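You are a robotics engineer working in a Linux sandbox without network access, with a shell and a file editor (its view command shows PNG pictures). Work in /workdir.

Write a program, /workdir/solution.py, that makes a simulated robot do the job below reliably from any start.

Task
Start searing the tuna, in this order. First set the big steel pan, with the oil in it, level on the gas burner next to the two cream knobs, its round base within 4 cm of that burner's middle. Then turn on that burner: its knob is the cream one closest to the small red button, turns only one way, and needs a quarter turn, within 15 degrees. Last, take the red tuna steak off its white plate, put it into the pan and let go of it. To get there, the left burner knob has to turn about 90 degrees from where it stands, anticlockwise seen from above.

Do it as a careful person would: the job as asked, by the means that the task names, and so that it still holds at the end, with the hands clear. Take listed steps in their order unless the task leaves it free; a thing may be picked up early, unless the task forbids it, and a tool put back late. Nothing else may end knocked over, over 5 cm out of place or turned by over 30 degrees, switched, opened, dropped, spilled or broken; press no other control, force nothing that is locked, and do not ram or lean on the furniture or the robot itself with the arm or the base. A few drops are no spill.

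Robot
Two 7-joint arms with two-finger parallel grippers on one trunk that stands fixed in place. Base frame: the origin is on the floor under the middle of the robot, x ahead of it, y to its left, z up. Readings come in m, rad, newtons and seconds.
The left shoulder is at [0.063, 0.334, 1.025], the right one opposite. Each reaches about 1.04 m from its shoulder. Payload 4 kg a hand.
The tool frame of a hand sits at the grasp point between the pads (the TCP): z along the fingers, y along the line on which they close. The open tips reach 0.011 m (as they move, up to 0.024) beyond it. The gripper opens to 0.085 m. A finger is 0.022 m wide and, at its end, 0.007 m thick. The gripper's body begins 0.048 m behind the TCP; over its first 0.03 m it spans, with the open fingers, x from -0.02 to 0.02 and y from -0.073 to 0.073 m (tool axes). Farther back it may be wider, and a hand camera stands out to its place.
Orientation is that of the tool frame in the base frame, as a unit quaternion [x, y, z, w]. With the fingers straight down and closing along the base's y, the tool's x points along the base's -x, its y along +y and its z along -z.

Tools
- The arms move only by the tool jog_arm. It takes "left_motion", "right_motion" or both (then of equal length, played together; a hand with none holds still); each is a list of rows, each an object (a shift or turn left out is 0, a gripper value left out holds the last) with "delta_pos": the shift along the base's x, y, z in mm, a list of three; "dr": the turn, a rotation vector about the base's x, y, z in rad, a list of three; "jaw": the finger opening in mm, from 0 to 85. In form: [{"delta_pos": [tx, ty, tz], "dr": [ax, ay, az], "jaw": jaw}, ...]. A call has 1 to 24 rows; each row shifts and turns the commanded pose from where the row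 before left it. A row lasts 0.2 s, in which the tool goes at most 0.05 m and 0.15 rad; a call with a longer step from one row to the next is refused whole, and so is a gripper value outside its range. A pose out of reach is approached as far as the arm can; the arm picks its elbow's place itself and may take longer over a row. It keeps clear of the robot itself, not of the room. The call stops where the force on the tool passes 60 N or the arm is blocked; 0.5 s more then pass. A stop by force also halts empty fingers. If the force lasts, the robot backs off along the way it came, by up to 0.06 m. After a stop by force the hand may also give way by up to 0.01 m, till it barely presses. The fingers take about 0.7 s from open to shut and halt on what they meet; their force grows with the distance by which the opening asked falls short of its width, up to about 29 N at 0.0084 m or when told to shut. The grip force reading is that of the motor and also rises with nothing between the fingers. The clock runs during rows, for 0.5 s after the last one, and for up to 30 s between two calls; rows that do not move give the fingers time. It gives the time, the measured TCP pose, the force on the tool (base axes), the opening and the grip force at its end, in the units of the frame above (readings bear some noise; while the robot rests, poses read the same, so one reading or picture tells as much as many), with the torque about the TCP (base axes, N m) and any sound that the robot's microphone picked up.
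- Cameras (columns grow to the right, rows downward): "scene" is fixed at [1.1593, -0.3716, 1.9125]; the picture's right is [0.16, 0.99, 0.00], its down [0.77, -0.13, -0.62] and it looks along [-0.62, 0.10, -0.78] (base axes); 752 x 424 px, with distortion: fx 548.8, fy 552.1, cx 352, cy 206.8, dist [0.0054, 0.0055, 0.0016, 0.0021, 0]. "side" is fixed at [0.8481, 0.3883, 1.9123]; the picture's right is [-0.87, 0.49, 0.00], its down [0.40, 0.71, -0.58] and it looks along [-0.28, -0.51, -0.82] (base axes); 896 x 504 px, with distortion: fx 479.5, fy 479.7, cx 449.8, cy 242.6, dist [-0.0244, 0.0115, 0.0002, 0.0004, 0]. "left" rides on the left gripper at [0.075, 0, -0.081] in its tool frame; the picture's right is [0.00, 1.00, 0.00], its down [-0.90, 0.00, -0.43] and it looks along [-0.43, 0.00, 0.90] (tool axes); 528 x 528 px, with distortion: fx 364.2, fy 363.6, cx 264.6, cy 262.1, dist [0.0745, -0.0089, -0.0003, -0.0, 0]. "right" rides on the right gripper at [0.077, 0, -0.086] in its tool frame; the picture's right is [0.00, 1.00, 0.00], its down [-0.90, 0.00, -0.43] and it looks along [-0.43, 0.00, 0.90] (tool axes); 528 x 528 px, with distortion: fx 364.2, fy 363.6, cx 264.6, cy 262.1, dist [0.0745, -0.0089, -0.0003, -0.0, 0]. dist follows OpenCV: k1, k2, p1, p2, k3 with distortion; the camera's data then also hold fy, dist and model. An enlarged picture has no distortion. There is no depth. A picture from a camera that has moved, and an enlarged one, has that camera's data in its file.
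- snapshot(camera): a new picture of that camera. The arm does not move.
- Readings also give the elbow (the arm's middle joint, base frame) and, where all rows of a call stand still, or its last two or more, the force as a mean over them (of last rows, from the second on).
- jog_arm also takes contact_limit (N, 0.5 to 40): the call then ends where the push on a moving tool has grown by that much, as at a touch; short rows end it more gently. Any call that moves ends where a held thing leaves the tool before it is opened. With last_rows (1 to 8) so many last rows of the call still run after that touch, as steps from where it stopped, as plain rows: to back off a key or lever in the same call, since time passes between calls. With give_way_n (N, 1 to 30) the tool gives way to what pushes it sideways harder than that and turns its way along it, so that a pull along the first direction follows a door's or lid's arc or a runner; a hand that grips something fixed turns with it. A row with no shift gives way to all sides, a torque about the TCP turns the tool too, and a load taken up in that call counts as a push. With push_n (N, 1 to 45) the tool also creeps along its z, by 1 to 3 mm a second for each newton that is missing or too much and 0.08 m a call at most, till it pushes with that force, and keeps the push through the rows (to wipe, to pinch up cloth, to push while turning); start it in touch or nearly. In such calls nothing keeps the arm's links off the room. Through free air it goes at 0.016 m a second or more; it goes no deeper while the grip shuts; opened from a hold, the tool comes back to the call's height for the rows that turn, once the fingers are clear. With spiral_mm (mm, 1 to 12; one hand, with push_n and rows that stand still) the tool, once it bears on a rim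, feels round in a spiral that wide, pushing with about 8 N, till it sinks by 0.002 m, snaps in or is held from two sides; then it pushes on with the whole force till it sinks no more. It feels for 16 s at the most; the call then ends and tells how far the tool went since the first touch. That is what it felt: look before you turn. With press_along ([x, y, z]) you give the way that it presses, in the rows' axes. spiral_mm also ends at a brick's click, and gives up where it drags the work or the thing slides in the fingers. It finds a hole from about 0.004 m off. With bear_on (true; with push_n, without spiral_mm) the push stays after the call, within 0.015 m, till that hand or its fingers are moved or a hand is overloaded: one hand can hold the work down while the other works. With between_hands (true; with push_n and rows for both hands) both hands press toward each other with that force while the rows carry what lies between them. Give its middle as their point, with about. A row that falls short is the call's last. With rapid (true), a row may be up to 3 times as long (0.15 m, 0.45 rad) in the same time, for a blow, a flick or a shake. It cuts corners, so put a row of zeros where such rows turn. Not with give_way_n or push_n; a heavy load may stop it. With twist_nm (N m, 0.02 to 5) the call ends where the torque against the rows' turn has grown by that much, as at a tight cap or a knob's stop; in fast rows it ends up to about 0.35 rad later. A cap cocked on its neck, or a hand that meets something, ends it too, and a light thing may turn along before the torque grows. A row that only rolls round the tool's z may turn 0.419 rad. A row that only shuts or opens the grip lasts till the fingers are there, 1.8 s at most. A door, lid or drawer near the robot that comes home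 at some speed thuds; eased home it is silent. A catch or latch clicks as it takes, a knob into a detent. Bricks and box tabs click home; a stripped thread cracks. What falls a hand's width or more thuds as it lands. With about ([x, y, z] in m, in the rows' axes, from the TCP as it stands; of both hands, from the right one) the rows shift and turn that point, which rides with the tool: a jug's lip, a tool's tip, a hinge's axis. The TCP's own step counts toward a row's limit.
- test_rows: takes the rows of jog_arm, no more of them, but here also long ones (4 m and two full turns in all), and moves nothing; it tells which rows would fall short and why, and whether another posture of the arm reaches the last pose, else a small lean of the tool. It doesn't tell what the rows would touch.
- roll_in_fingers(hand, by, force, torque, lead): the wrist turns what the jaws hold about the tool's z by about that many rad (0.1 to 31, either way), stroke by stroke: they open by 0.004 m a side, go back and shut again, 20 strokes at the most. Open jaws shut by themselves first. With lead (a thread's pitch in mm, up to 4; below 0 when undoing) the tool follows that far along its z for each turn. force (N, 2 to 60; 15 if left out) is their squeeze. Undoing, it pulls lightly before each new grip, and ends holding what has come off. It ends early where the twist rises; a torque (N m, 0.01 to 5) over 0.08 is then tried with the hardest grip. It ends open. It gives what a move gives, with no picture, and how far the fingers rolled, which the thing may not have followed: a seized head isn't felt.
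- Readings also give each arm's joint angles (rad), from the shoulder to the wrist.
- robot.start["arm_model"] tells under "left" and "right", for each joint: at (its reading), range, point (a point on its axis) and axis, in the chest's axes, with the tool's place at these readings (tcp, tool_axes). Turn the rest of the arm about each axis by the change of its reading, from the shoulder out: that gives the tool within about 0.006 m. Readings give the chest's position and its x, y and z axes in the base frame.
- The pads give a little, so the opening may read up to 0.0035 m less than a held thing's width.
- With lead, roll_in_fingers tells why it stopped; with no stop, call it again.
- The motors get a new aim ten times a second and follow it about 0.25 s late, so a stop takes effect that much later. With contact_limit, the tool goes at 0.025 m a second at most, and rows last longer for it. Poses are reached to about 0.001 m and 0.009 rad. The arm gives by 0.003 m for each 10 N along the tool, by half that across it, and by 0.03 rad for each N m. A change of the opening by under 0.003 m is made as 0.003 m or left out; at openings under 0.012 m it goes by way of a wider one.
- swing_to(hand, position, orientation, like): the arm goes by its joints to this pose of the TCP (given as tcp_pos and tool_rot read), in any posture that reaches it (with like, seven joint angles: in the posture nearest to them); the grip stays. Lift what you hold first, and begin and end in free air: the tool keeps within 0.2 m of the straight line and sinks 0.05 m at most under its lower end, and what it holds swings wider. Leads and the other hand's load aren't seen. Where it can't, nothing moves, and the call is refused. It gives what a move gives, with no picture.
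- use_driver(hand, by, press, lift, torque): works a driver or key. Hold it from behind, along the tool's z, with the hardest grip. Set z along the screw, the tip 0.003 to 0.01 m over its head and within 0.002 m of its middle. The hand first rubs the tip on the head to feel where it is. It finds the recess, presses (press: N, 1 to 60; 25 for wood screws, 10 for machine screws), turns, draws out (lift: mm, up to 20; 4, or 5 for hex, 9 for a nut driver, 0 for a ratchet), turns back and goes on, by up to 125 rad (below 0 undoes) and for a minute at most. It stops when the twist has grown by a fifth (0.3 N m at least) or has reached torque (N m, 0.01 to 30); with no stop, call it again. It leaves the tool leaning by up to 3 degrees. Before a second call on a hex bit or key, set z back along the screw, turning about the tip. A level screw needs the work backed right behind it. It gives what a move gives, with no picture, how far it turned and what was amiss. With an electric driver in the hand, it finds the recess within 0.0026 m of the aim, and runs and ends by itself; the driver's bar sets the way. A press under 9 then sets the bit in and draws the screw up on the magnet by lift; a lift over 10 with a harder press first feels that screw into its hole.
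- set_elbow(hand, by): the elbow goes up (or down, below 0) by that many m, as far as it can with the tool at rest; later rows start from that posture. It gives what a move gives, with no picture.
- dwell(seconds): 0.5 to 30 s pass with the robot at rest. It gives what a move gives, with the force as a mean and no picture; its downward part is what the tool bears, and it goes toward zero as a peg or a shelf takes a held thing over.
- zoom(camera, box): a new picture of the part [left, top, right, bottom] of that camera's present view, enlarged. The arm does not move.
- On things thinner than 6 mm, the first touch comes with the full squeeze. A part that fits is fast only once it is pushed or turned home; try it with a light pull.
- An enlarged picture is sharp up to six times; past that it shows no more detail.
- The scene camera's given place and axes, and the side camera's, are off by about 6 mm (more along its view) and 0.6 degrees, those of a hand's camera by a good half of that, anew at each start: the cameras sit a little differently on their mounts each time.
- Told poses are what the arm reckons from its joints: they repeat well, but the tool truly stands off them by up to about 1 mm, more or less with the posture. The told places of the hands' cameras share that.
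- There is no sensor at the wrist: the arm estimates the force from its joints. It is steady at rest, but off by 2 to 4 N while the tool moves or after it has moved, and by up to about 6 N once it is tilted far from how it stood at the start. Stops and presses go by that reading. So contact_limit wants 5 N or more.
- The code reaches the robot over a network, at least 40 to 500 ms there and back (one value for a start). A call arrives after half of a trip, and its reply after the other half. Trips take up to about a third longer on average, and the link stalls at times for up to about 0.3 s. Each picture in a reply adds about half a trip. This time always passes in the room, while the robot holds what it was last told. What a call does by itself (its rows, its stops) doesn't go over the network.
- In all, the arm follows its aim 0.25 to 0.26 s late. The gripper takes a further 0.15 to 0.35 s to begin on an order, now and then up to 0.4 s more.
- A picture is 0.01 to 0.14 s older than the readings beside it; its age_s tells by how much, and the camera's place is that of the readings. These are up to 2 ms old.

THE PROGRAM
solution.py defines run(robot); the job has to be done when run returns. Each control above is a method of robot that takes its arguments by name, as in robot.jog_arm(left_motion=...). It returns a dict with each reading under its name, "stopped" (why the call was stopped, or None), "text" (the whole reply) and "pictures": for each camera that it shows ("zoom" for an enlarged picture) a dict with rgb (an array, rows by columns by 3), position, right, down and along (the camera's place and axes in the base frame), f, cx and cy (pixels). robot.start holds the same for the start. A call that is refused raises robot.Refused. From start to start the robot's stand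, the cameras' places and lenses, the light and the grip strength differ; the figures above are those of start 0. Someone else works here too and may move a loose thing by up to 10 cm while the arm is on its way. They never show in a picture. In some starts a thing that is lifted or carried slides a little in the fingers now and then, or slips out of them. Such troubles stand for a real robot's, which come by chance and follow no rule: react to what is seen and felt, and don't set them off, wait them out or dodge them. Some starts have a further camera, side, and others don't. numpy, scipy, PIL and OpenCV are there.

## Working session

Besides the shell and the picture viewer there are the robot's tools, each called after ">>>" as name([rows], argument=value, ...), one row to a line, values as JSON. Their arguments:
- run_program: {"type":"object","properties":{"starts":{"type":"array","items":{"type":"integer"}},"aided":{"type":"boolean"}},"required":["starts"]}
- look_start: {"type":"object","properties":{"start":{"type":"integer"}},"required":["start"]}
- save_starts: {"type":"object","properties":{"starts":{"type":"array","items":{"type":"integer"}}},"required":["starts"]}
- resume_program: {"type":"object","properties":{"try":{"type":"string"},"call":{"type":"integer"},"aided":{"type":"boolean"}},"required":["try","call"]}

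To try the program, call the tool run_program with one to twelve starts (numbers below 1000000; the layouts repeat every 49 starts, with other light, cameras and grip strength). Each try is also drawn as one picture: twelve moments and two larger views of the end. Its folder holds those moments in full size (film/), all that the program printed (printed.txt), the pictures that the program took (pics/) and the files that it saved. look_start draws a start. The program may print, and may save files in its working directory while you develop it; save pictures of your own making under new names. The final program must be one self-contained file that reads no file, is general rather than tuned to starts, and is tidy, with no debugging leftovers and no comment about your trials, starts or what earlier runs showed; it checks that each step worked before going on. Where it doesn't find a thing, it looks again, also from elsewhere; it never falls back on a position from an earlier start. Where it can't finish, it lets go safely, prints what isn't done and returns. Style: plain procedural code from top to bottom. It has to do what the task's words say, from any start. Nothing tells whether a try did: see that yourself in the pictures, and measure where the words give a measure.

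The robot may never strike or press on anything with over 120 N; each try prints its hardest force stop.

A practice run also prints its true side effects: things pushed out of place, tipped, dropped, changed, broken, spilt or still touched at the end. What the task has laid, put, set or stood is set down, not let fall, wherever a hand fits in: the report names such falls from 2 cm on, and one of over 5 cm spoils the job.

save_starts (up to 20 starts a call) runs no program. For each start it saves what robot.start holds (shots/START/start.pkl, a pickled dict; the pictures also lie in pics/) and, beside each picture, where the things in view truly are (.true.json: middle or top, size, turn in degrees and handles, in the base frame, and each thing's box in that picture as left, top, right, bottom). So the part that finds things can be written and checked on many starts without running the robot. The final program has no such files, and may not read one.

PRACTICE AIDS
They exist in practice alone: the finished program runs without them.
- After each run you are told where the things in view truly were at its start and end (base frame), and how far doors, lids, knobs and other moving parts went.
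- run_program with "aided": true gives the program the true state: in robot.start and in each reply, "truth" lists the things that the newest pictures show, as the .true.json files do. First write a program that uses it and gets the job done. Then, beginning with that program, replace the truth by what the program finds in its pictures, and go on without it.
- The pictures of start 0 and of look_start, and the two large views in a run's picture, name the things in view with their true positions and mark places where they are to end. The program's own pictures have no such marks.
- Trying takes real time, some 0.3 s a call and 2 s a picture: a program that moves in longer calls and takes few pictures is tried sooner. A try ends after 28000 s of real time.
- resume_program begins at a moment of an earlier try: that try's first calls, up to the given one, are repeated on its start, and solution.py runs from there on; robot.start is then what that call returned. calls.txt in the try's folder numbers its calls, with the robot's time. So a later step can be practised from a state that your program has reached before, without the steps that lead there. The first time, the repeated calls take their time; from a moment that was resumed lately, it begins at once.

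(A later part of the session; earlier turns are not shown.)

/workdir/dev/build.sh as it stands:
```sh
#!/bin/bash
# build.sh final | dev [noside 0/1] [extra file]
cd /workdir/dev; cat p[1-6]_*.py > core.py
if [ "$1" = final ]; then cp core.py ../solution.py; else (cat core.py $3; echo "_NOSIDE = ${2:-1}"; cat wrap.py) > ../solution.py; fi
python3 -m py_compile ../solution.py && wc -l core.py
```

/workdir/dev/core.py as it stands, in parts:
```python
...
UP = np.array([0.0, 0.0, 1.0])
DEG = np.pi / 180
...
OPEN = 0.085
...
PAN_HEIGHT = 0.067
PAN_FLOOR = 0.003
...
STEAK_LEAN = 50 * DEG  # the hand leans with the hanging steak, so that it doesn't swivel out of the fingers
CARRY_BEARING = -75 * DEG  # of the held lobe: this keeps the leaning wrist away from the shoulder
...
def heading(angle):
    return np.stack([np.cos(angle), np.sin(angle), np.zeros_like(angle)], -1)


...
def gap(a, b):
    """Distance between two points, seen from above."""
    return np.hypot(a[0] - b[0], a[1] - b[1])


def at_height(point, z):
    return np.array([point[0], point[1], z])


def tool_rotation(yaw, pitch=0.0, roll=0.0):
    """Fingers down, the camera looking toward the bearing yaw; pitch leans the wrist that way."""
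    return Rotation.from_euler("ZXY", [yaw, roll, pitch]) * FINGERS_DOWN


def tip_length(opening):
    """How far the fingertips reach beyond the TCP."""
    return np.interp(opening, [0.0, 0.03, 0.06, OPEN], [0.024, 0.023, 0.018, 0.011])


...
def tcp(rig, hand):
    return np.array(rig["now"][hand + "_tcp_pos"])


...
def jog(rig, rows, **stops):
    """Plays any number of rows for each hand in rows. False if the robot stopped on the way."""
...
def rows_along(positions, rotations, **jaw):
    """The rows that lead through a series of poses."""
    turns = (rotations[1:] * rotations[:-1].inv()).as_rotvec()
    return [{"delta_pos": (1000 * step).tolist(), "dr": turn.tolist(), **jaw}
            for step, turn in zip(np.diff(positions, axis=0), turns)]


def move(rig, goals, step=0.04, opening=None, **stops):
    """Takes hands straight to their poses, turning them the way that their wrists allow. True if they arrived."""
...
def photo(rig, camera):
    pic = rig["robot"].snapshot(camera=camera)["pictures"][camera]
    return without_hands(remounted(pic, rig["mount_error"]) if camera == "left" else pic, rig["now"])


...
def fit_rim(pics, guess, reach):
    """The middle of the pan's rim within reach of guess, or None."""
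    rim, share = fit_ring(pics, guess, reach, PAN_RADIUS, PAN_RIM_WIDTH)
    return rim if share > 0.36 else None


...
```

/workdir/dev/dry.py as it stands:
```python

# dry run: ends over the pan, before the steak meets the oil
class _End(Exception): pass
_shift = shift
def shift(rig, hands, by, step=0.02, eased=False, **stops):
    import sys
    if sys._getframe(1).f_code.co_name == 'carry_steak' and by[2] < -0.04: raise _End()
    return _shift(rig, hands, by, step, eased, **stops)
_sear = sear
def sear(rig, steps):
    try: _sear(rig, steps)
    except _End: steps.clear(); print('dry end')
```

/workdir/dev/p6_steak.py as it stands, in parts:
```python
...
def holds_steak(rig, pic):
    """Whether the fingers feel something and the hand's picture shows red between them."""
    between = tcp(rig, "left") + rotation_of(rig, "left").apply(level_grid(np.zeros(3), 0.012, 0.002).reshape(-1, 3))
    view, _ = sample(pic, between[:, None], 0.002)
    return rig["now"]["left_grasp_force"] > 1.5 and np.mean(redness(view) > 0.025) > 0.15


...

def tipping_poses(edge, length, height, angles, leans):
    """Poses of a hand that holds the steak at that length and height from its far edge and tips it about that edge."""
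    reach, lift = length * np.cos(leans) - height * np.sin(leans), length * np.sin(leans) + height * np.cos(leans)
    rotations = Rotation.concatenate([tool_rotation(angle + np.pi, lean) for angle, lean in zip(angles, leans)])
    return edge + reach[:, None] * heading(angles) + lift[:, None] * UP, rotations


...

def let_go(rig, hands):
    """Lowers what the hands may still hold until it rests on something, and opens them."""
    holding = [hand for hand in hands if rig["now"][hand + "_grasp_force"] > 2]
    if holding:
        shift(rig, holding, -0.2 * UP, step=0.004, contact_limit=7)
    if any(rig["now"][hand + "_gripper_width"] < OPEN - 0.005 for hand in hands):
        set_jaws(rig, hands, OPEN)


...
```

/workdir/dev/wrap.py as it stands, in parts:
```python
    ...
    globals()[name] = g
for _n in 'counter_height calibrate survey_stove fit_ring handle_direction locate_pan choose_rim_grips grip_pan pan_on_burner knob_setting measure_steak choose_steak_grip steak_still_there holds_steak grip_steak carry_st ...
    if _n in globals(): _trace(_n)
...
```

View /tmp/a.png

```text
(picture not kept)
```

```bash
cd /workdir/dev; ./build.sh dev 1; cat > sum.sh <<'E'
#!/bin/bash
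# odd events of a run
cd /workdir/runs; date
for d in $1_*; do echo "== $d $(stat -c %y $d/log.pkl | cut -c12-19)"; grep -n "!!\|False\|None\|  = grip_pan\|  = choose_steak\|searing" $d/log.txt | grep -v "lies_in_pan False\|heard: click\|snapshot" | sed 's/; the commanded.*//' | cut -c1-150; done
E
chmod +x sum.sh
```

```text
910 core.py
```

>>> run_program(starts=[5,6,7,8,9,10,11,12], aided=true)

```text
start 5: the program ran to its end; ended at 141 s after 79 calls; force stops 0; side effects: none; picture: runs/016_start5/film.png
truly, at the start (base frame, m): saute pan middle [0.407, -0.406, 0.993], turned -142.0 degrees; left burner top [0.493, -0.087, 0.932], turned -90.0 degrees; left burner knob middle [0.555, 0.125, 0.926], turned to 0.0 degrees (shut 0.0, open 180.0); tuna steak middle [0.521, 0.335, 0.928]; saute pan top [0.485, -0.345, 0.935], turned -90.0 degrees; right burner knob middle [0.435, 0.125, 0.926], turned to 0.0 degrees (shut 0.0, open 180.0); burner grate middle [0.493, -0.087, 0.92], turned -89.0 degrees; burner grate middle [0.493, -0.371, 0.92], turned -90.0 degrees; drip bowl middle [0.493, -0.087, 0.893], turned -90.0 degrees; peppered tuna plate middle [0.515, 0.335, 0.922], turned -70.0 degrees; drip bowl middle [0.493, -0.371, 0.893], turned -90.0 degrees; pilot igniter button middle [0.642, 0.125, 0.923], slid to -0.0 (shut 0.0, open 0.005)
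truly, at the end (base frame, m): saute pan middle [0.417, -0.154, 0.993], turned -141.0 degrees; left burner top [0.493, -0.087, 0.932], turned -90.0 degrees; left burner knob middle [0.555, 0.125, 0.926], turned to 90.1 degrees (shut 0.0, open 180.0); tuna steak middle [0.488, -0.086, 0.949]; saute pan top [0.493, -0.092, 0.935], turned -89.0 degrees; right burner knob middle [0.435, 0.125, 0.926], turned to 0.0 degrees (shut 0.0, open 180.0); burner grate middle [0.493, -0.371, 0.92], turned -90.0 degrees; burner grate middle [0.493, -0.087, 0.92], turned -89.0 degrees; drip bowl middle [0.493, -0.371, 0.893], turned -90.0 degrees; drip bowl middle [0.493, -0.087, 0.893], turned -90.0 degrees; pilot igniter button middle [0.642, 0.125, 0.923], slid to -0.0 (shut 0.0, open 0.005)
truly, parts that move: left burner knob turns from 0 (shut) to 180 (open) degrees: 0 at the start, 0 to 90.1 on the way, 90.1 at the end; right burner knob turns from 0 (shut) to 180 (open) degrees: 0 at the start, 0 to 0 on the way, 0 at the end; pilot igniter button slides from 0 (shut) to 5 (open) mm: -0 at the start, -0 to -0 on the way, -0 at the end; timer dial turns from 0 (shut) to 240 (open) degrees: 0 at the start, 0 to 0 on the way, 0 at the end; timer start button slides from 0 (shut) to 2 (open) mm: -0 at the start, -0 to -0 on the way, -0 at the end; oven mode dial turns from 0 (shut) to 270 (open) degrees: 0 at the start, 0 to 0 on the way, 0 at the end
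Done: the tuna lies in the pan on the lit burner.

start 6: the program ran to its end; ended at 131 s after 81 calls; force stops 0; side effects: none; picture: runs/016_start6/film.png
truly, at the start (base frame, m): saute pan middle [0.457, -0.456, 0.993], turned -142.0 degrees; left burner top [0.543, -0.137, 0.932], turned -90.0 degrees; left burner knob middle [0.605, 0.075, 0.926], turned to 0.0 degrees (shut 0.0, open 180.0); tuna steak middle [0.571, 0.285, 0.928]; saute pan top [0.535, -0.395, 0.935], turned -90.0 degrees; right burner knob middle [0.485, 0.075, 0.926], turned to 0.0 degrees (shut 0.0, open 180.0); burner grate middle [0.543, -0.137, 0.92], turned -89.0 degrees; peppered tuna plate middle [0.565, 0.285, 0.922], turned -70.0 degrees; drip bowl middle [0.543, -0.137, 0.893], turned -90.0 degrees
truly, at the end (base frame, m): saute pan middle [0.471, -0.205, 0.993], turned -143.0 degrees; left burner top [0.543, -0.137, 0.932], turned -90.0 degrees; left burner knob middle [0.605, 0.075, 0.926], turned to 89.4 degrees (shut 0.0, open 180.0); tuna steak middle [0.545, -0.139, 0.949]; saute pan top [0.549, -0.145, 0.935], turned -91.0 degrees; right burner knob middle [0.485, 0.075, 0.926], turned to 0.0 degrees (shut 0.0, open 180.0); burner grate middle [0.543, -0.137, 0.92], turned -89.0 degrees; burner grate middle [0.543, -0.421, 0.92], turned -90.0 degrees; drip bowl middle [0.543, -0.137, 0.893], turned -90.0 degrees; drip bowl middle [0.543, -0.421, 0.893], turned -90.0 degrees; pilot igniter button middle [0.692, 0.075, 0.923], slid to -0.0 (shut 0.0, open 0.005)
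truly, parts that move: left burner knob turns from 0 (shut) to 180 (open) degrees: 0 at the start, 0 to 89.4 on the way, 89.4 at the end; right burner knob turns from 0 (shut) to 180 (open) degrees: 0 at the start, 0 to 0 on the way, 0 at the end; pilot igniter button slides from 0 (shut) to 5 (open) mm: -0 at the start, -0 to -0 on the way, -0 at the end; timer dial turns from 0 (shut) to 240 (open) degrees: 0 at the start, 0 to 0 on the way, 0 at the end; timer start button slides from 0 (shut) to 2 (open) mm: -0 at the start, -0 to -0 on the way, -0 at the end; top island drawer slides from 0 (shut) to 475 (open) mm: 0 at the start, 0 to 0 on the way, 0 at the end; oven mode dial turns from 0 (shut) to 270 (open) degrees: 0 at the start, 0 to 0 on the way, 0 at the end
Done: the tuna lies in the pan on the lit burner.

start 7: the program ran to its end; ended at 130 s after 78 calls; force stops 0; side effects: none; picture: runs/016_start7/film.png
truly, at the start (base frame, m): saute pan middle [0.358, -0.356, 0.993], turned -142.0 degrees; left burner top [0.443, -0.037, 0.932], turned -90.0 degrees; left burner knob middle [0.505, 0.175, 0.926], turned to 0.0 degrees (shut 0.0, open 180.0); tuna steak middle [0.471, 0.385, 0.928]; saute pan top [0.435, -0.295, 0.935], turned -90.0 degrees; right burner knob middle [0.385, 0.175, 0.926], turned to 0.0 degrees (shut 0.0, open 180.0); burner grate middle [0.443, -0.037, 0.92], turned -89.0 degrees; drip bowl middle [0.443, -0.037, 0.893], turned -90.0 degrees; burner grate middle [0.443, -0.321, 0.92], turned -90.0 degrees; peppered tuna plate middle [0.465, 0.385, 0.922], turned -70.0 degrees; drip bowl middle [0.443, -0.321, 0.893], turned -90.0 degrees; pilot igniter button middle [0.592, 0.175, 0.923],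 slid to -0.0 (shut 0.0, open 0.005)
truly, at the end (base frame, m): saute pan middle [0.363, -0.102, 0.993], turned -142.0 degrees; left burner top [0.443, -0.037, 0.932], turned -90.0 degrees; left burner knob middle [0.505, 0.175, 0.926], turned to 90.0 degrees (shut 0.0, open 180.0); tuna steak middle [0.437, -0.037, 0.949]; saute pan top [0.441, -0.041, 0.935], turned -90.0 degrees; burner grate middle [0.443, -0.321, 0.92], turned -90.0 degrees; right burner knob middle [0.385, 0.175, 0.926], turned to 0.0 degrees (shut 0.0, open 180.0); drip bowl middle [0.443, -0.321, 0.893], turned -90.0 degrees; burner grate middle [0.443, -0.037, 0.92], turned -89.0 degrees; drip bowl middle [0.443, -0.037, 0.893], turned -90.0 degrees; pilot igniter button middle [0.592, 0.175, 0.923], slid to -0.0 (shut 0.0, open 0.005)
truly, parts that move: left burner knob turns from 0 (shut) to 180 (open) degrees: 0 at the start, 0 to 90 on the way, 90 at the end; right burner knob turns from 0 (shut) to 180 (open) degrees: 0 at the start, 0 to 0 on the way, 0 at the end; pilot igniter button slides from 0 (shut) to 5 (open) mm: -0 at the start, -0 to -0 on the way, -0 at the end; timer dial turns from 0 (shut) to 240 (open) degrees: 0 at the start, 0 to 0 on the way, 0 at the end; timer start button slides from 0 (shut) to 2 (open) mm: -0 at the start, -0 to -0 on the way, -0 at the end
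Done: the tuna lies in the pan on the lit burner.

start 8: the program ran to its end; ended at 148 s after 79 calls; force stops 0; side effects: none; picture: runs/016_start8/film.png
truly, at the start (base frame, m): saute pan middle [0.357, -0.406, 0.993], turned -142.0 degrees; left burner top [0.443, -0.087, 0.932], turned -90.0 degrees; left burner knob middle [0.505, 0.125, 0.926], turned to 0.0 degrees (shut 0.0, open 180.0); tuna steak middle [0.471, 0.335, 0.928]; saute pan top [0.435, -0.345, 0.935], turned -90.0 degrees; right burner knob middle [0.385, 0.125, 0.926], turned to 0.0 degrees (shut 0.0, open 180.0); burner grate middle [0.443, -0.087, 0.92], turned -89.0 degrees; drip bowl middle [0.443, -0.087, 0.893], turned -90.0 degrees; pilot igniter button middle [0.592, 0.125, 0.923], slid to -0.0 (shut 0.0, open 0.005); burner grate middle [0.443, -0.371, 0.92], turned -90.0 degrees; peppered tuna plate middle [0.465, 0.335, 0.922], turned -70.0 degrees; drip bowl middle [0.443, -0.371, 0.893], turned -90.0 degrees
truly, at the end (base frame, m): saute pan middle [0.366, -0.152, 0.993], turned -142.0 degrees; left burner top [0.443, -0.087, 0.932], turned -90.0 degrees; left burner knob middle [0.505, 0.125, 0.926], turned to 90.2 degrees (shut 0.0, open 180.0); tuna steak middle [0.439, -0.088, 0.949]; saute pan top [0.444, -0.092, 0.935], turned -90.0 degrees; burner grate middle [0.443, -0.371, 0.92], turned -90.0 degrees; right burner knob middle [0.385, 0.125, 0.926], turned to 0.0 degrees (shut 0.0, open 180.0); drip bowl middle [0.443, -0.371, 0.893], turned -90.0 degrees; burner grate middle [0.443, -0.087, 0.92], turned -89.0 degrees; drip bowl middle [0.443, -0.087, 0.893], turned -90.0 degrees; pilot igniter button middle [0.592, 0.125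, 0.923], slid to -0.0 (shut 0.0, open 0.005); peppered tuna plate middle [0.464, 0.335, 0.922], turned -70.0 degrees
truly, parts that move: left burner knob turns from 0 (shut) to 180 (open) degrees: 0 at the start, 0 to 90.2 on the way, 90.2 at the end; right burner knob turns from 0 (shut) to 180 (open) degrees: 0 at the start, 0 to 0 on the way, 0 at the end; pilot igniter button slides from 0 (shut) to 5 (open) mm: -0 at the start, -0 to -0 on the way, -0 at the end; timer dial turns from 0 (shut) to 240 (open) degrees: 0 at the start, 0 to 0 on the way, 0 at the end; timer start button slides from 0 (shut) to 2 (open) mm: -0 at the start, -0 to -0 on the way, -0 at the end
Done: the tuna lies in the pan on the lit burner.

start 9: the program ran to its end; ended at 132 s after 80 calls; force stops 0; side effects: none; picture: runs/016_start9/film.png
truly, at the start (base frame, m): saute pan middle [0.457, -0.406, 0.993], turned -142.0 degrees; left burner top [0.543, -0.087, 0.932], turned -90.0 degrees; left burner knob middle [0.605, 0.125, 0.926], turned to 0.0 degrees (shut 0.0, open 180.0); tuna steak middle [0.571, 0.335, 0.928]; saute pan top [0.535, -0.345, 0.935], turned -90.0 degrees; right burner knob middle [0.485, 0.125, 0.926], turned to 0.0 degrees (shut 0.0, open 180.0); burner grate middle [0.543, -0.087, 0.92], turned -89.0 degrees; drip bowl middle [0.543, -0.087, 0.893], turned -90.0 degrees; burner grate middle [0.543, -0.371, 0.92], turned -90.0 degrees; peppered tuna plate middle [0.565, 0.335, 0.922], turned -70.0 degrees
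truly, at the end (base frame, m): saute pan middle [0.469, -0.154, 0.993], turned -142.0 degrees; left burner top [0.543, -0.087, 0.932], turned -90.0 degrees; left burner knob middle [0.605, 0.125, 0.926], turned to 89.4 degrees (shut 0.0, open 180.0); tuna steak middle [0.542, -0.088, 0.949]; saute pan top [0.547, -0.092, 0.935], turned -90.0 degrees; right burner knob middle [0.485, 0.125, 0.926], turned to 0.0 degrees (shut 0.0, open 180.0); burner grate middle [0.543, -0.371, 0.92], turned -90.0 degrees; burner grate middle [0.543, -0.087, 0.92], turned -89.0 degrees; drip bowl middle [0.543, -0.371, 0.893], turned -90.0 degrees; drip bowl middle [0.543, -0.087, 0.893], turned -90.0 degrees; pilot igniter button middle [0.692, 0.125, 0.923], slid to -0.0 (shut 0.0, open 0.005)
truly, parts that move: left burner knob turns from 0 (shut) to 180 (open) degrees: 0 at the start, 0 to 89.4 on the way, 89.4 at the end; right burner knob turns from 0 (shut) to 180 (open) degrees: 0 at the start, 0 to 0 on the way, 0 at the end; pilot igniter button slides from 0 (shut) to 5 (open) mm: -0 at the start, -0 to -0 on the way, -0 at the end; timer dial turns from 0 (shut) to 240 (open) degrees: 0 at the start, 0 to 0 on the way, 0 at the end; timer start button slides from 0 (shut) to 2 (open) mm: -0 at the start, -0 to -0 on the way, -0 at the end; top island drawer slides from 0 (shut) to 475 (open) mm: 0 at the start, 0 to 0 on the way, 0 at the end; oven mode dial turns from 0 (shut) to 270 (open) degrees: 0 at the start, 0 to 0 on the way, 0 at the end
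Done: the tuna lies in the pan on the lit burner.

start 10: the program ran to its end; ended at 143 s after 78 calls; force stops 0; side effects: none; picture: runs/016_start10/film.png
truly, at the start (base frame, m): saute pan middle [0.408, -0.356, 0.993], turned -142.0 degrees; left burner top [0.493, -0.037, 0.932], turned -90.0 degrees; left burner knob middle [0.555, 0.175, 0.926], turned to 0.0 degrees (shut 0.0, open 180.0); tuna steak middle [0.521, 0.385, 0.928]; saute pan top [0.485, -0.295, 0.935], turned -90.0 degrees; right burner knob middle [0.435, 0.175, 0.926], turned to 0.0 degrees (shut 0.0, open 180.0); burner grate middle [0.493, -0.037, 0.92], turned -89.0 degrees; drip bowl middle [0.493, -0.037, 0.893], turned -90.0 degrees; burner grate middle [0.493, -0.321, 0.92], turned -90.0 degrees; peppered tuna plate middle [0.515, 0.385, 0.922], turned -70.0 degrees; drip bowl middle [0.493, -0.321, 0.893], turned -90.0 degrees; pilot igniter button middle [0.642, 0.175, 0.923], slid to -0.0 (shut 0.0, open 0.005)
truly, at the end (base frame, m): saute pan middle [0.414, -0.103, 0.993], turned -142.0 degrees; left burner top [0.494, -0.037, 0.932], turned -90.0 degrees; left burner knob middle [0.555, 0.175, 0.926], turned to 89.6 degrees (shut 0.0, open 180.0); tuna steak middle [0.486, -0.037, 0.949]; saute pan top [0.492, -0.043, 0.935], turned -90.0 degrees; burner grate middle [0.493, -0.321, 0.92], turned -90.0 degrees; right burner knob middle [0.435, 0.175, 0.926], turned to 0.0 degrees (shut 0.0, open 180.0); burner grate middle [0.494, -0.037, 0.92], turned -89.0 degrees; drip bowl middle [0.493, -0.321, 0.893], turned -90.0 degrees; drip bowl middle [0.493, -0.037, 0.893], turned -90.0 degrees; pilot igniter button middle [0.642, 0.175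, 0.923], slid to -0.0 (shut 0.0, open 0.005)
truly, parts that move: left burner knob turns from 0 (shut) to 180 (open) degrees: 0 at the start, 0 to 89.6 on the way, 89.6 at the end; right burner knob turns from 0 (shut) to 180 (open) degrees: 0 at the start, 0 to 0 on the way, 0 at the end; pilot igniter button slides from 0 (shut) to 5 (open) mm: -0 at the start, -0 to -0 on the way, -0 at the end; timer dial turns from 0 (shut) to 240 (open) degrees: 0 at the start, 0 to 0 on the way, 0 at the end; timer start button slides from 0 (shut) to 2 (open) mm: -0 at the start, -0 to -0 on the way, -0 at the end
Done: the tuna lies in the pan on the lit burner.

start 11: the program ran to its end; ended at 137 s after 78 calls; force stops 0; side effects: none; picture: runs/016_start11/film.png
truly, at the start (base frame, m): saute pan middle [0.407, -0.406, 0.993], turned -142.0 degrees; left burner top [0.493, -0.087, 0.932], turned -90.0 degrees; left burner knob middle [0.555, 0.125, 0.926], turned to 0.0 degrees (shut 0.0, open 180.0); tuna steak middle [0.521, 0.335, 0.928]; saute pan top [0.485, -0.345, 0.935], turned -90.0 degrees; right burner knob middle [0.435, 0.125, 0.926], turned to 0.0 degrees (shut 0.0, open 180.0); burner grate middle [0.493, -0.087, 0.92], turned -89.0 degrees; drip bowl middle [0.493, -0.087, 0.893], turned -90.0 degrees; burner grate middle [0.493, -0.371, 0.92], turned -90.0 degrees; pilot igniter button middle [0.642, 0.125, 0.923], slid to -0.0 (shut 0.0, open 0.005); peppered tuna plate middle [0.515, 0.335, 0.922], turned -70.0 degrees; drip bowl middle [0.493, -0.371, 0.893], turned -90.0 degrees
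truly, at the end (base frame, m): saute pan middle [0.417, -0.152, 0.993], turned -141.0 degrees; left burner top [0.493, -0.087, 0.932], turned -90.0 degrees; left burner knob middle [0.555, 0.125, 0.926], turned to 89.6 degrees (shut 0.0, open 180.0); tuna steak middle [0.491, -0.087, 0.949]; saute pan top [0.494, -0.091, 0.935], turned -89.0 degrees; burner grate middle [0.493, -0.371, 0.92], turned -90.0 degrees; right burner knob middle [0.435, 0.125, 0.926], turned to 0.0 degrees (shut 0.0, open 180.0); drip bowl middle [0.493, -0.371, 0.893], turned -90.0 degrees; burner grate middle [0.493, -0.087, 0.92], turned -89.0 degrees; drip bowl middle [0.493, -0.087, 0.893], turned -90.0 degrees; pilot igniter button middle [0.642, 0.125, 0.923], slid to -0.0 (shut 0.0, open 0.005)
truly, parts that move: left burner knob turns from 0 (shut) to 180 (open) degrees: 0 at the start, 0 to 89.6 on the way, 89.6 at the end; right burner knob turns from 0 (shut) to 180 (open) degrees: 0 at the start, 0 to 0 on the way, 0 at the end; pilot igniter button slides from 0 (shut) to 5 (open) mm: -0 at the start, -0 to -0 on the way, -0 at the end; timer dial turns from 0 (shut) to 240 (open) degrees: 0 at the start, 0 to 0 on the way, 0 at the end; timer start button slides from 0 (shut) to 2 (open) mm: -0 at the start, -0 to -0 on the way, -0 at the end; oven mode dial turns from 0 (shut) to 270 (open) degrees: 0 at the start, 0 to 0 on the way, 0 at the end
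Done: the tuna lies in the pan on the lit burner.

start 12: the program ran to its end; ended at 171 s after 80 calls; force stops 0; side effects: none; picture: runs/016_start12/film.png
truly, at the start (base frame, m): saute pan middle [0.457, -0.456, 0.993], turned -142.0 degrees; left burner top [0.543, -0.137, 0.932], turned -90.0 degrees; left burner knob middle [0.605, 0.075, 0.926], turned to 0.0 degrees (shut 0.0, open 180.0); tuna steak middle [0.571, 0.285, 0.928]; saute pan top [0.535, -0.395, 0.935], turned -90.0 degrees; right burner knob middle [0.485, 0.075, 0.926], turned to 0.0 degrees (shut 0.0, open 180.0); burner grate middle [0.543, -0.137, 0.92], turned -89.0 degrees; peppered tuna plate middle [0.565, 0.285, 0.922], turned -70.0 degrees; drip bowl middle [0.543, -0.137, 0.893], turned -90.0 degrees
truly, at the end (base frame, m): saute pan middle [0.467, -0.207, 0.993], turned -142.0 degrees; left burner top [0.543, -0.137, 0.932], turned -90.0 degrees; left burner knob middle [0.605, 0.075, 0.926], turned to 89.4 degrees (shut 0.0, open 180.0); tuna steak middle [0.54, -0.143, 0.949]; saute pan top [0.544, -0.146, 0.935], turned -90.0 degrees; right burner knob middle [0.485, 0.075, 0.926], turned to 0.0 degrees (shut 0.0, open 180.0); burner grate middle [0.543, -0.137, 0.92], turned -89.0 degrees; burner grate middle [0.543, -0.421, 0.92], turned -90.0 degrees; drip bowl middle [0.543, -0.137, 0.893], turned -90.0 degrees; drip bowl middle [0.543, -0.421, 0.893], turned -90.0 degrees; pilot igniter button middle [0.692, 0.075, 0.923], slid to -0.0 (shut 0.0, open 0.005)
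truly, parts that move: left burner knob turns from 0 (shut) to 180 (open) degrees: 0 at the start, 0 to 89.4 on the way, 89.4 at the end; right burner knob turns from 0 (shut) to 180 (open) degrees: 0 at the start, 0 to 0 on the way, 0 at the end; pilot igniter button slides from 0 (shut) to 5 (open) mm: -0 at the start, -0 to -0 on the way, -0 at the end; timer dial turns from 0 (shut) to 240 (open) degrees: 0 at the start, 0 to 0 on the way, 0 at the end; timer start button slides from 0 (shut) to 2 (open) mm: -0 at the start, -0 to -0 on the way, -0 at the end; top island drawer slides from 0 (shut) to 475 (open) mm: 0 at the start, 0 to 0 on the way, 0 at the end; oven mode dial turns from 0 (shut) to 270 (open) degrees: 0 at the start, 0 to 0 on the way, 0 at the end
Done: the tuna lies in the pan on the lit burner.
```

```bash
/workdir/dev/sum.sh 016
```

```text
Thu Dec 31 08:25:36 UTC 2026
== 016_start10 08:15:04
52:  = grip_pan [0.4849, -0.2949, 0.998]
97:  = choose_steak_grip ([0.547, 0.3771, 0.9355], -0.4094)
104:  !! stopped in row 11 (left hand): the force on the tool changed by as much as was asked
133:  = searing True
== 016_start11 08:15:38
53:  = grip_pan [0.4847, -0.3454, 1.001]
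98:  = choose_steak_grip ([0.5481, 0.3262, 0.932], -0.4142)
105:  !! stopped in row 9 (left hand): the force on the tool changed by as much as was asked
134:  = searing True
== 016_start12 08:21:09
52:  = grip_pan [0.5335, -0.3949, 0.9999]
60:  !! stopped in row 14 (left hand): the force on the tool changed by as much as was asked
64:  !! stopped in row 4 (left hand): the force on the tool changed by as much as was asked
101:  = choose_steak_grip ([0.5974, 0.2796, 0.934], -0.3056)
108:  !! stopped in row 9 (left hand): the force on the tool changed by as much as was asked
129:  !! left hand out of reach,approached as far as the arm can: row 15 (row 15: joint 4 at its end (1 is at the shoulder); short by 0.009 m and 0.0 
133:  !! left hand out of reach,approached as far as the arm can: row 1 (row 1: joint 4 at its end (1 is at the shoulder); short by 0.009 m and 0.0 ra
139:  = searing True
== 016_start5 08:14:53
53:  = grip_pan [0.4856, -0.343, 0.9985]
99:  = choose_steak_grip ([0.5474, 0.3285, 0.9345], -0.3617)
106:  !! stopped in row 10 (left hand): the force on the tool changed by as much as was asked
133:  = searing True
== 016_start6 08:20:48
52:  = grip_pan [0.5307, -0.3939, 0.9995]
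97:  = choose_steak_grip ([0.5977, 0.2773, 0.9353], -0.3581)
104:  !! stopped in row 10 (left hand): the force on the tool changed by as much as was asked
125:  !! left hand out of reach,approached as far as the arm can: row 12 (row 12: joint 4 at its end (1 is at the shoulder); short by 0.005 m and 0.05
129:  !! stopped in row 4 (left hand): the force on the tool changed by as much as was asked
134:  !! left hand out of reach,approached as far as the arm can: row 1 (row 1: joint 4 at its end (1 is at the shoulder); short by 0.004 m and 0.0 ra
139:  = searing True
== 016_start7 08:14:49
52:  = grip_pan [0.4376, -0.2958, 0.9993]
96:  = choose_steak_grip ([0.4985, 0.3754, 0.932], -0.4491)
103:  !! stopped in row 8 (left hand): the force on the tool changed by as much as was asked
130:  = searing True
== 016_start8 08:16:15
51:  = grip_pan [0.4355, -0.3456, 0.999]
96:  = choose_steak_grip ([0.4985, 0.3257, 0.9319], -0.4149)
103:  !! stopped in row 8 (left hand): the force on the tool changed by as much as was asked
133:  = searing True
== 016_start9 08:16:46
53:  = grip_pan [0.5331, -0.3419, 0.9987]
98:  = choose_steak_grip ([0.5972, 0.328, 0.9345], -0.3635)
105:  !! stopped in row 11 (left hand): the force on the tool changed by as much as was asked
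127:  !! left hand out of reach,approached as far as the arm can: row 17 (row 17: joint 4 at its end (1 is at the shoulder); short by 0.005 m and 0.0 
131:  !! left hand out of reach,approached as far as the arm can: row 1 (row 1: joint 4 at its end (1 is at the shoulder); short by 0.013 m and 0.0 ra
136:  = searing True
```

```bash
cd /workdir/runs; sed -n '49,72p' 016_start12/log.txt | grep -v snapshot | sed 's/q\[[^]]*\] //g' | cut -c1-210; echo; sed -n '118,139p' 016_start6/log.txt | grep -v snapshot| cut -c1-170; echo; for d in 015* 016*; do echo -n "$d "; grep "shift<carry_pan\|shift<shift" $d/log.txt | sed -n 3p | sed 's/q\[[^]]*\] //g' | cut -c20-200; done
```

```text
  = fit_ring ([0.5335, -0.3979, 0.9999], 0.6213)
34 set_jaws<grip_pan t63 | l [0.5702,-0.2648,0.9818] F[0.4,2.1,-0.4] w0.0063 g39.4 | r [0.4772,-0.5173,0.9832] F[1.0,-1.3,1.5] w0.0069 g39.9
  TRUE saute pan {'centre': [0.458, -0.456, 0.993], 'yaw': -142.0, 'tilt': 0}
  = grip_pan [0.5335, -0.3949, 0.9999]
35 shift<carry_pan t66 | l [0.5701,-0.2651,1.0025] F[0.6,3.5,-8.3] w0.0063 g39.5 | r [0.4764,-0.5169,1.007] F[0.0,-3.5,-10.4] w0.0069 g39.2
  TRUE saute pan {'centre': [0.457, -0.456, 1.017], 'yaw': -142.0, 'tilt': 1}
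  TRUE saute pan {'top': [0.534, -0.396, 0.957], 'yaw': -90.0}
36 shift<carry_pan t71 | l [0.5789,-0.0129,1.0059] F[1.2,1.6,-7.5] w0.0063 g40.0 | r [0.4864,-0.2655,1.0076] F[-0.6,-3.5,-8.4] w0.0063 g39.8
  TRUE saute pan {'centre': [0.467, -0.205, 1.017], 'yaw': -142.0, 'tilt': 1}
  TRUE saute pan {'top': [0.544, -0.145, 0.957], 'yaw': -90.0}
37 shift<carry_pan t75 | l [0.5793,-0.0133,0.9867] F[1.1,1.9,-4.1] w0.0063 g39.4 | r [0.4865,-0.2656,0.9835] F[-1.4,-1.5,-8.9] w0.0063 g39.3
  !! stopped in row 14 (left hand): the force on the tool changed by as much as was asked; the commanded pose now lies on the row's line,as far along as the tool got
  TRUE saute pan {'centre': [0.467, -0.205, 0.993], 'yaw': -142.0, 'tilt': 0}
  TRUE saute pan {'top': [0.544, -0.145, 0.935], 'yaw': -90.0}
38 shift<carry_pan t77 | l [0.5792,-0.0142,0.9867] F[3.3,1.8,-3.5] w0.0063 g39.4
  !! stopped in row 4 (left hand): the force on the tool changed by as much as was asked; the commanded pose now lies on the row's line,as far along as the tool got
  TRUE saute pan {'centre': [0.467, -0.206, 0.994], 'yaw': -142.0, 'tilt': 0}
  TRUE saute pan {'top': [0.544, -0.146, 0.935], 'yaw': -90.0}
39 set_jaws<set_pan_on_burner t79 | l [0.5791,-0.0147,0.9865] F[0.6,0.5,-0.8] w0.0549 g0.1 | r [0.4863,-0.267,0.9841] F[-0.1,0.7,-0.2] w0.0552 g0.0
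  TRUE saute pan {'centre': [0.467, -0.207, 0.993], 'yaw': -142.0, 'tilt': 0}
40 shift<rise t82 | l [0.579,-0.0146,1.1034] F[1.5,-0.2,-1.4] w0.0549 g0.1 | r [0.4862,-0.2667,1.101] F[-0.7,-0.6,-0.8] w0.0552 g0.1
41 move<stand_by t84 | r [0.3631,-0.3344,1.2153] F[-0.7,0.7,0.3] w0.0852 g0.0
42 move<look t87 | l [0.5352,-0.0387,1.1886] F[1.0,-1.0,-1.1] w0.0849 g0.1

  TRUE tuna steak {'centre': [0.54, -0.116, 1.074], 'top_z': 1.14}
  = holds_steak True
  = fit_ring ([0.5497, -0.1434, 0.9995], 0.7541)
75 shift<carry_steak t120 | l [0.5452,-0.1282,1.0261] F[-0.5,-0.5,-2.5] q[0.3,0.5,-0.3,1.6,-0.9,0.6,1.5] w0.0536 g10.0
  TRUE tuna steak {'centre': [0.54, -0.116, 0.993], 'top_z': 1.058}
76 carry_steak<put_steak_in_pan t124 | l [0.5566,-0.1717,0.9623] F[-0.3,1.5,-1.6] q[0.8,1.2,0.3,0.1,-0.3,1.8,0.5] w0.0536 g10.0
  !! left hand out of reach,approached as far as the arm can: row 12 (row 12: joint 4 at its end (1 is at the shoulder); short by 0.005 m and 0.052 rad)
  TRUE tuna steak {'centre': [0.546, -0.14, 0.953], 'top_z': 0.977}
  = carry_steak True
77 shift<let_go t125 | l [0.5564,-0.1724,0.9575] F[-2.1,0.8,-0.1] q[0.8,1.2,0.2,0.2,-0.2,1.8,0.5] w0.0536 g10.9
  !! stopped in row 4 (left hand): the force on the tool changed by as much as was asked; the commanded pose now lies on the row's line,as far along as the tool got
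  TRUE tuna steak {'centre': [0.546, -0.14, 0.951], 'top_z': 0.972}
78 set_jaws<let_go t127 | l [0.5561,-0.1714,0.9565] F[-1.4,0.4,-0.1] q[0.8,1.2,0.2,0.2,-0.2,1.8,0.6] w0.0853 g0.1
  TRUE tuna steak {'centre': [0.545, -0.139, 0.949], 'top_z': 0.965}
79 shift<rise t128 | l [0.5558,-0.1708,0.9698] F[-0.2,1.2,-1.4] q[0.8,1.2,0.3,0.0,-0.3,1.9,0.5] w0.0853 g0.0
  !! left hand out of reach,approached as far as the arm can: row 1 (row 1: joint 4 at its end (1 is at the shoulder); short by 0.004 m and 0.0 rad)
80 move<look t131 | l [0.4272,-0.023,1.2278] F[-0.6,-1.6,-0.9] q[1.1,-0.0,0.3,1.5,-0.0,0.9,0.0] w0.0853 g0.1
  = fit_ring ([0.5472, -0.1424, 0.9995], 0.7512)
  = lies_in_pan True
  = searing True

015_start0 | l [0.5707,-0.0121,0.9826] F[0.4,2.7,-2.0] w0.0078 g28.3 | r [0.4946,-0.2682,0.9828] F[0.6,-2.5,-3.9] w0.0078 g28.4
015_start1 | l [0.4638,0.0907,0.9802] F[1.9,4.6,-1.7] w0.0073 g34.3 | r [0.4023,-0.1694,0.9805] F[-4.5,-2.8,-1.9] w0.0063 g35.1
015_start3 | l [0.5716,0.0365,0.9826] F[-0.1,1.0,-5.3] w0.0077 g39.6 | r [0.4946,-0.2187,0.9825] F[2.0,1.0,-6.6] w0.008 g40.2
015_start4 | l [0.5226,0.0901,0.9813] F[0.4,5.3,-3.3] w0.0065 g35.6 | r [0.4469,-0.1668,0.9804] F[-1.3,-3.3,-6.5] w0.0067 g35.8
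016_start10 t63 | l [0.5202,0.088,0.9793] F[-1.6,-2.4,-5.4] w0.0054 g29.8 | r [0.4436,-0.1667,0.9818] F[-0.4,6.0,-7.7] w0.0068 g30.2
016_start11 t59 | l [0.5215,0.0412,0.9846] F[-3.9,1.8,-1.0] w0.0065 g29.4 | r [0.4448,-0.216,0.9864] F[1.1,-3.3,-4.1] w0.0075 g29.1
016_start12 t75 | l [0.5793,-0.0133,0.9867] F[1.1,1.9,-4.1] w0.0063 g39.4 | r [0.4865,-0.2656,0.9835] F[-1.4,-1.5,-8.9] w0.0063 g39.3
016_start5 t61 | l [0.5226,0.0395,0.9853] F[-0.8,2.9,2.2] w0.0067 g35.5 | r [0.4443,-0.2168,0.984] F[1.1,-3.4,-4.2] w0.0072 g36.6
016_start6 t56 | l [0.563,-0.0106,0.9818] F[-0.8,-0.8,-1.9] w0.0083 g41.5 | r [0.502,-0.27,0.9818] F[-0.7,3.2,-9.6] w0.0073 g41.4
016_start7 t56 | l [0.4721,0.0887,0.9819] F[1.1,0.2,-0.2] w0.0064 g26.5 | r [0.3942,-0.1679,0.9825] F[0.5,-2.7,-4.1] w0.0081 g26.1
016_start8 t65 | l [0.4728,0.0389,0.9807] F[1.6,1.5,-2.1] w0.0064 g40.8 | r [0.3953,-0.2168,0.9812] F[1.2,-1.8,-4.4] w0.0076 g41.3
016_start9 t56 | l [0.5728,0.0385,0.9804] F[0.1,-1.1,1.7] w0.0063 g29.7 | r [0.4946,-0.216,0.9799] F[0.4,-3.3,-2.6] w0.0077 g28.7
```

View /workdir/runs/016_start6/film.png

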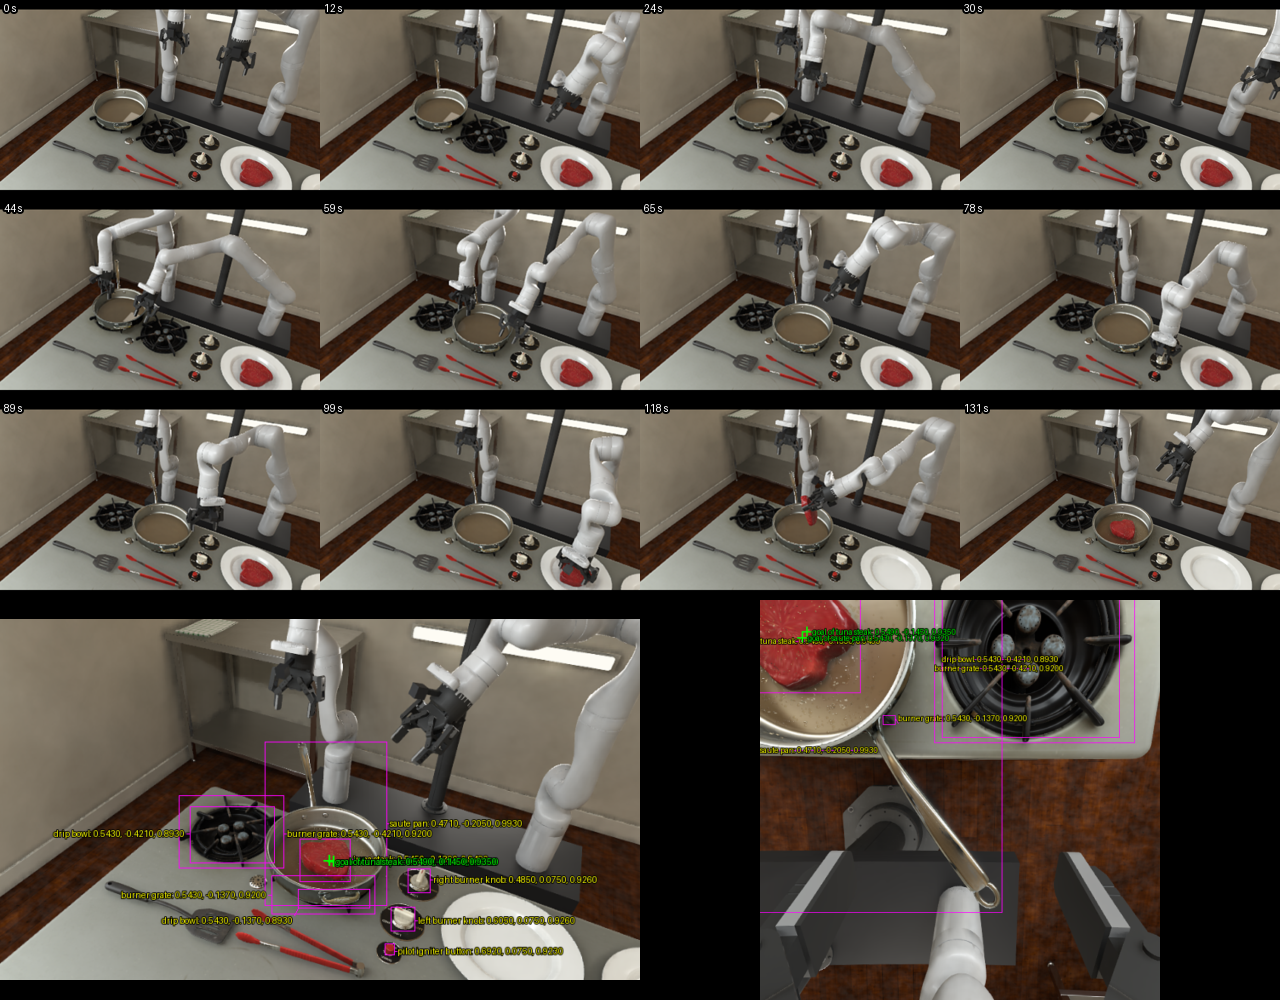

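```bash
cd /workdir/dev && python3 - <<'E'
s=open('p6_steak.py').read()
a,b=s.index('def tipping_poses'),s.index('def let_go')
s=s[:a]+'''def tipping_poses(length, height, angles, tilts, leans):
    """Poses, from the steak's far edge, of a hand that holds it at that length and height and tilts it on that edge."""
    reach, lift = length * np.cos(tilts) - height * np.sin(tilts), length * np.sin(tilts) + height * np.cos(tilts)
    rotations = Rotation.concatenate([tool_rotation(angle + np.pi, lean) for angle, lean in zip(angles, leans)])
    return reach[:, None] * heading(angles) + lift[:, None] * UP, rotations


def lift_steak(rig, angle, length, height, z):
    """Tips the gripped steak up on its far edge and lifts it till the TCP is at z. True if it is still held."""
    count = max(12, int(abs(CARRY_BEARING - angle) / 0.08))
    angles, tilts = np.linspace([angle, 0.0], [CARRY_BEARING, STEAK_LEAN], count + 1).T
    way, rotations = tipping_poses(length, height, angles, tilts, tilts)
    if not jog(rig, {"left": rows_along(way, rotations)}):
        return False
    lifted = move(rig, {"left": (at_height(tcp(rig, "left"), z), rotations[-1])}, step=0.015)
    return lifted and holds_steak(rig, photo(rig, "left"))


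def bring_over_pan(rig, rim, offset):
    """Takes the steak to that offset from the pan's rim, wherever the pan now stands. That rim, or None."""
    for _ in range(3):
        arrived = shift(rig, ["left"], rim + offset - tcp(rig, "left"), step=0.04, eased=True)
        pic = photo(rig, "left")
        if not holds_steak(rig, pic):
            return None
        seen = fit_rim([pic], rim, 0.13)
        if seen is not None and gap(seen, rim) > 0.02:
            rim = seen
        elif arrived:
            return rim
    return None


def carry_steak(rig, rim, outline, point, angle):
    """Takes the gripped steak to the pan, lays it flat in the middle and lets go. False if that fails on the way."""
    outward = heading(CARRY_BEARING)
    length = np.max((point - outline) @ heading(angle))
    height = tip_length(rig["now"]["left_gripper_width"]) + 0.004
    # The hand keeps a little of its lean as the steak goes down, which keeps the pan within its reach.
    angles, tilts, leans, slack = np.linspace([CARRY_BEARING, STEAK_LEAN, STEAK_LEAN, 0.012],
                                              [CARRY_BEARING, 0.0, 15 * DEG, 0.001], 13).T
    way, rotations = tipping_poses(length, height, angles, tilts, leans)
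    way += (gap(point, outline.mean(0)) - length) * outward + (PAN_FLOOR - PAN_HEIGHT + slack[:, None]) * UP
    above = at_height(way[0], max(length, 0.085) + 0.025)
    if not lift_steak(rig, angle, length, height, rim[2] + above[2]):
        return False
    rim = bring_over_pan(rig, rim, above)
    if rim is None or not shift(rig, ["left"], rim + way[0] - tcp(rig, "left"), step=0.02, eased=True):
        return False
    release = [{}, {"jaw": 1000 * OPEN}, {"delta_pos": (10 * outward + 4 * UP).tolist()}]
    withdraw = [{"delta_pos": (26 * UP - back * outward).tolist()} for back in (0, 5, 12, 12)]
    return jog(rig, {"left": rows_along(way, rotations) + release + withdraw})


'''+s[b:]
open('p6_steak.py','w').write(s)
E
sed -i 's/grip_steak carry_steak/grip_steak lift_steak bring_over_pan carry_steak/' wrap.py
(cat dry.py; cat <<'E'
_bop = bring_over_pan; _DROPPED = []
def bring_over_pan(rig, rim, offset):
    if not _DROPPED:
        _DROPPED.append(1)
        key = (int(round((rim[0] - .443) / .05)), int(round((rim[1] + .142) / .05)))
        f = _FRAC[[(2,0),(0,2),(0,1),(2,1),(1,2),(1,1)].index(key)]; print('fraction', f)
        _shift(rig, ["left"], f * (rim + offset - tcp(rig, "left")), 0.04, True)
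        jog(rig, {"left": [{"jaw": 85.0}, {}, {}, {}]})
        return None
    return _bop(rig, rim, offset)
_FRAC = [0.01, 0.17, 0.3, 0.42, 0.55, 0.65]
E
) > drop.py; ./build.sh dev 0 drop.py
```

```text
920 core.py
```

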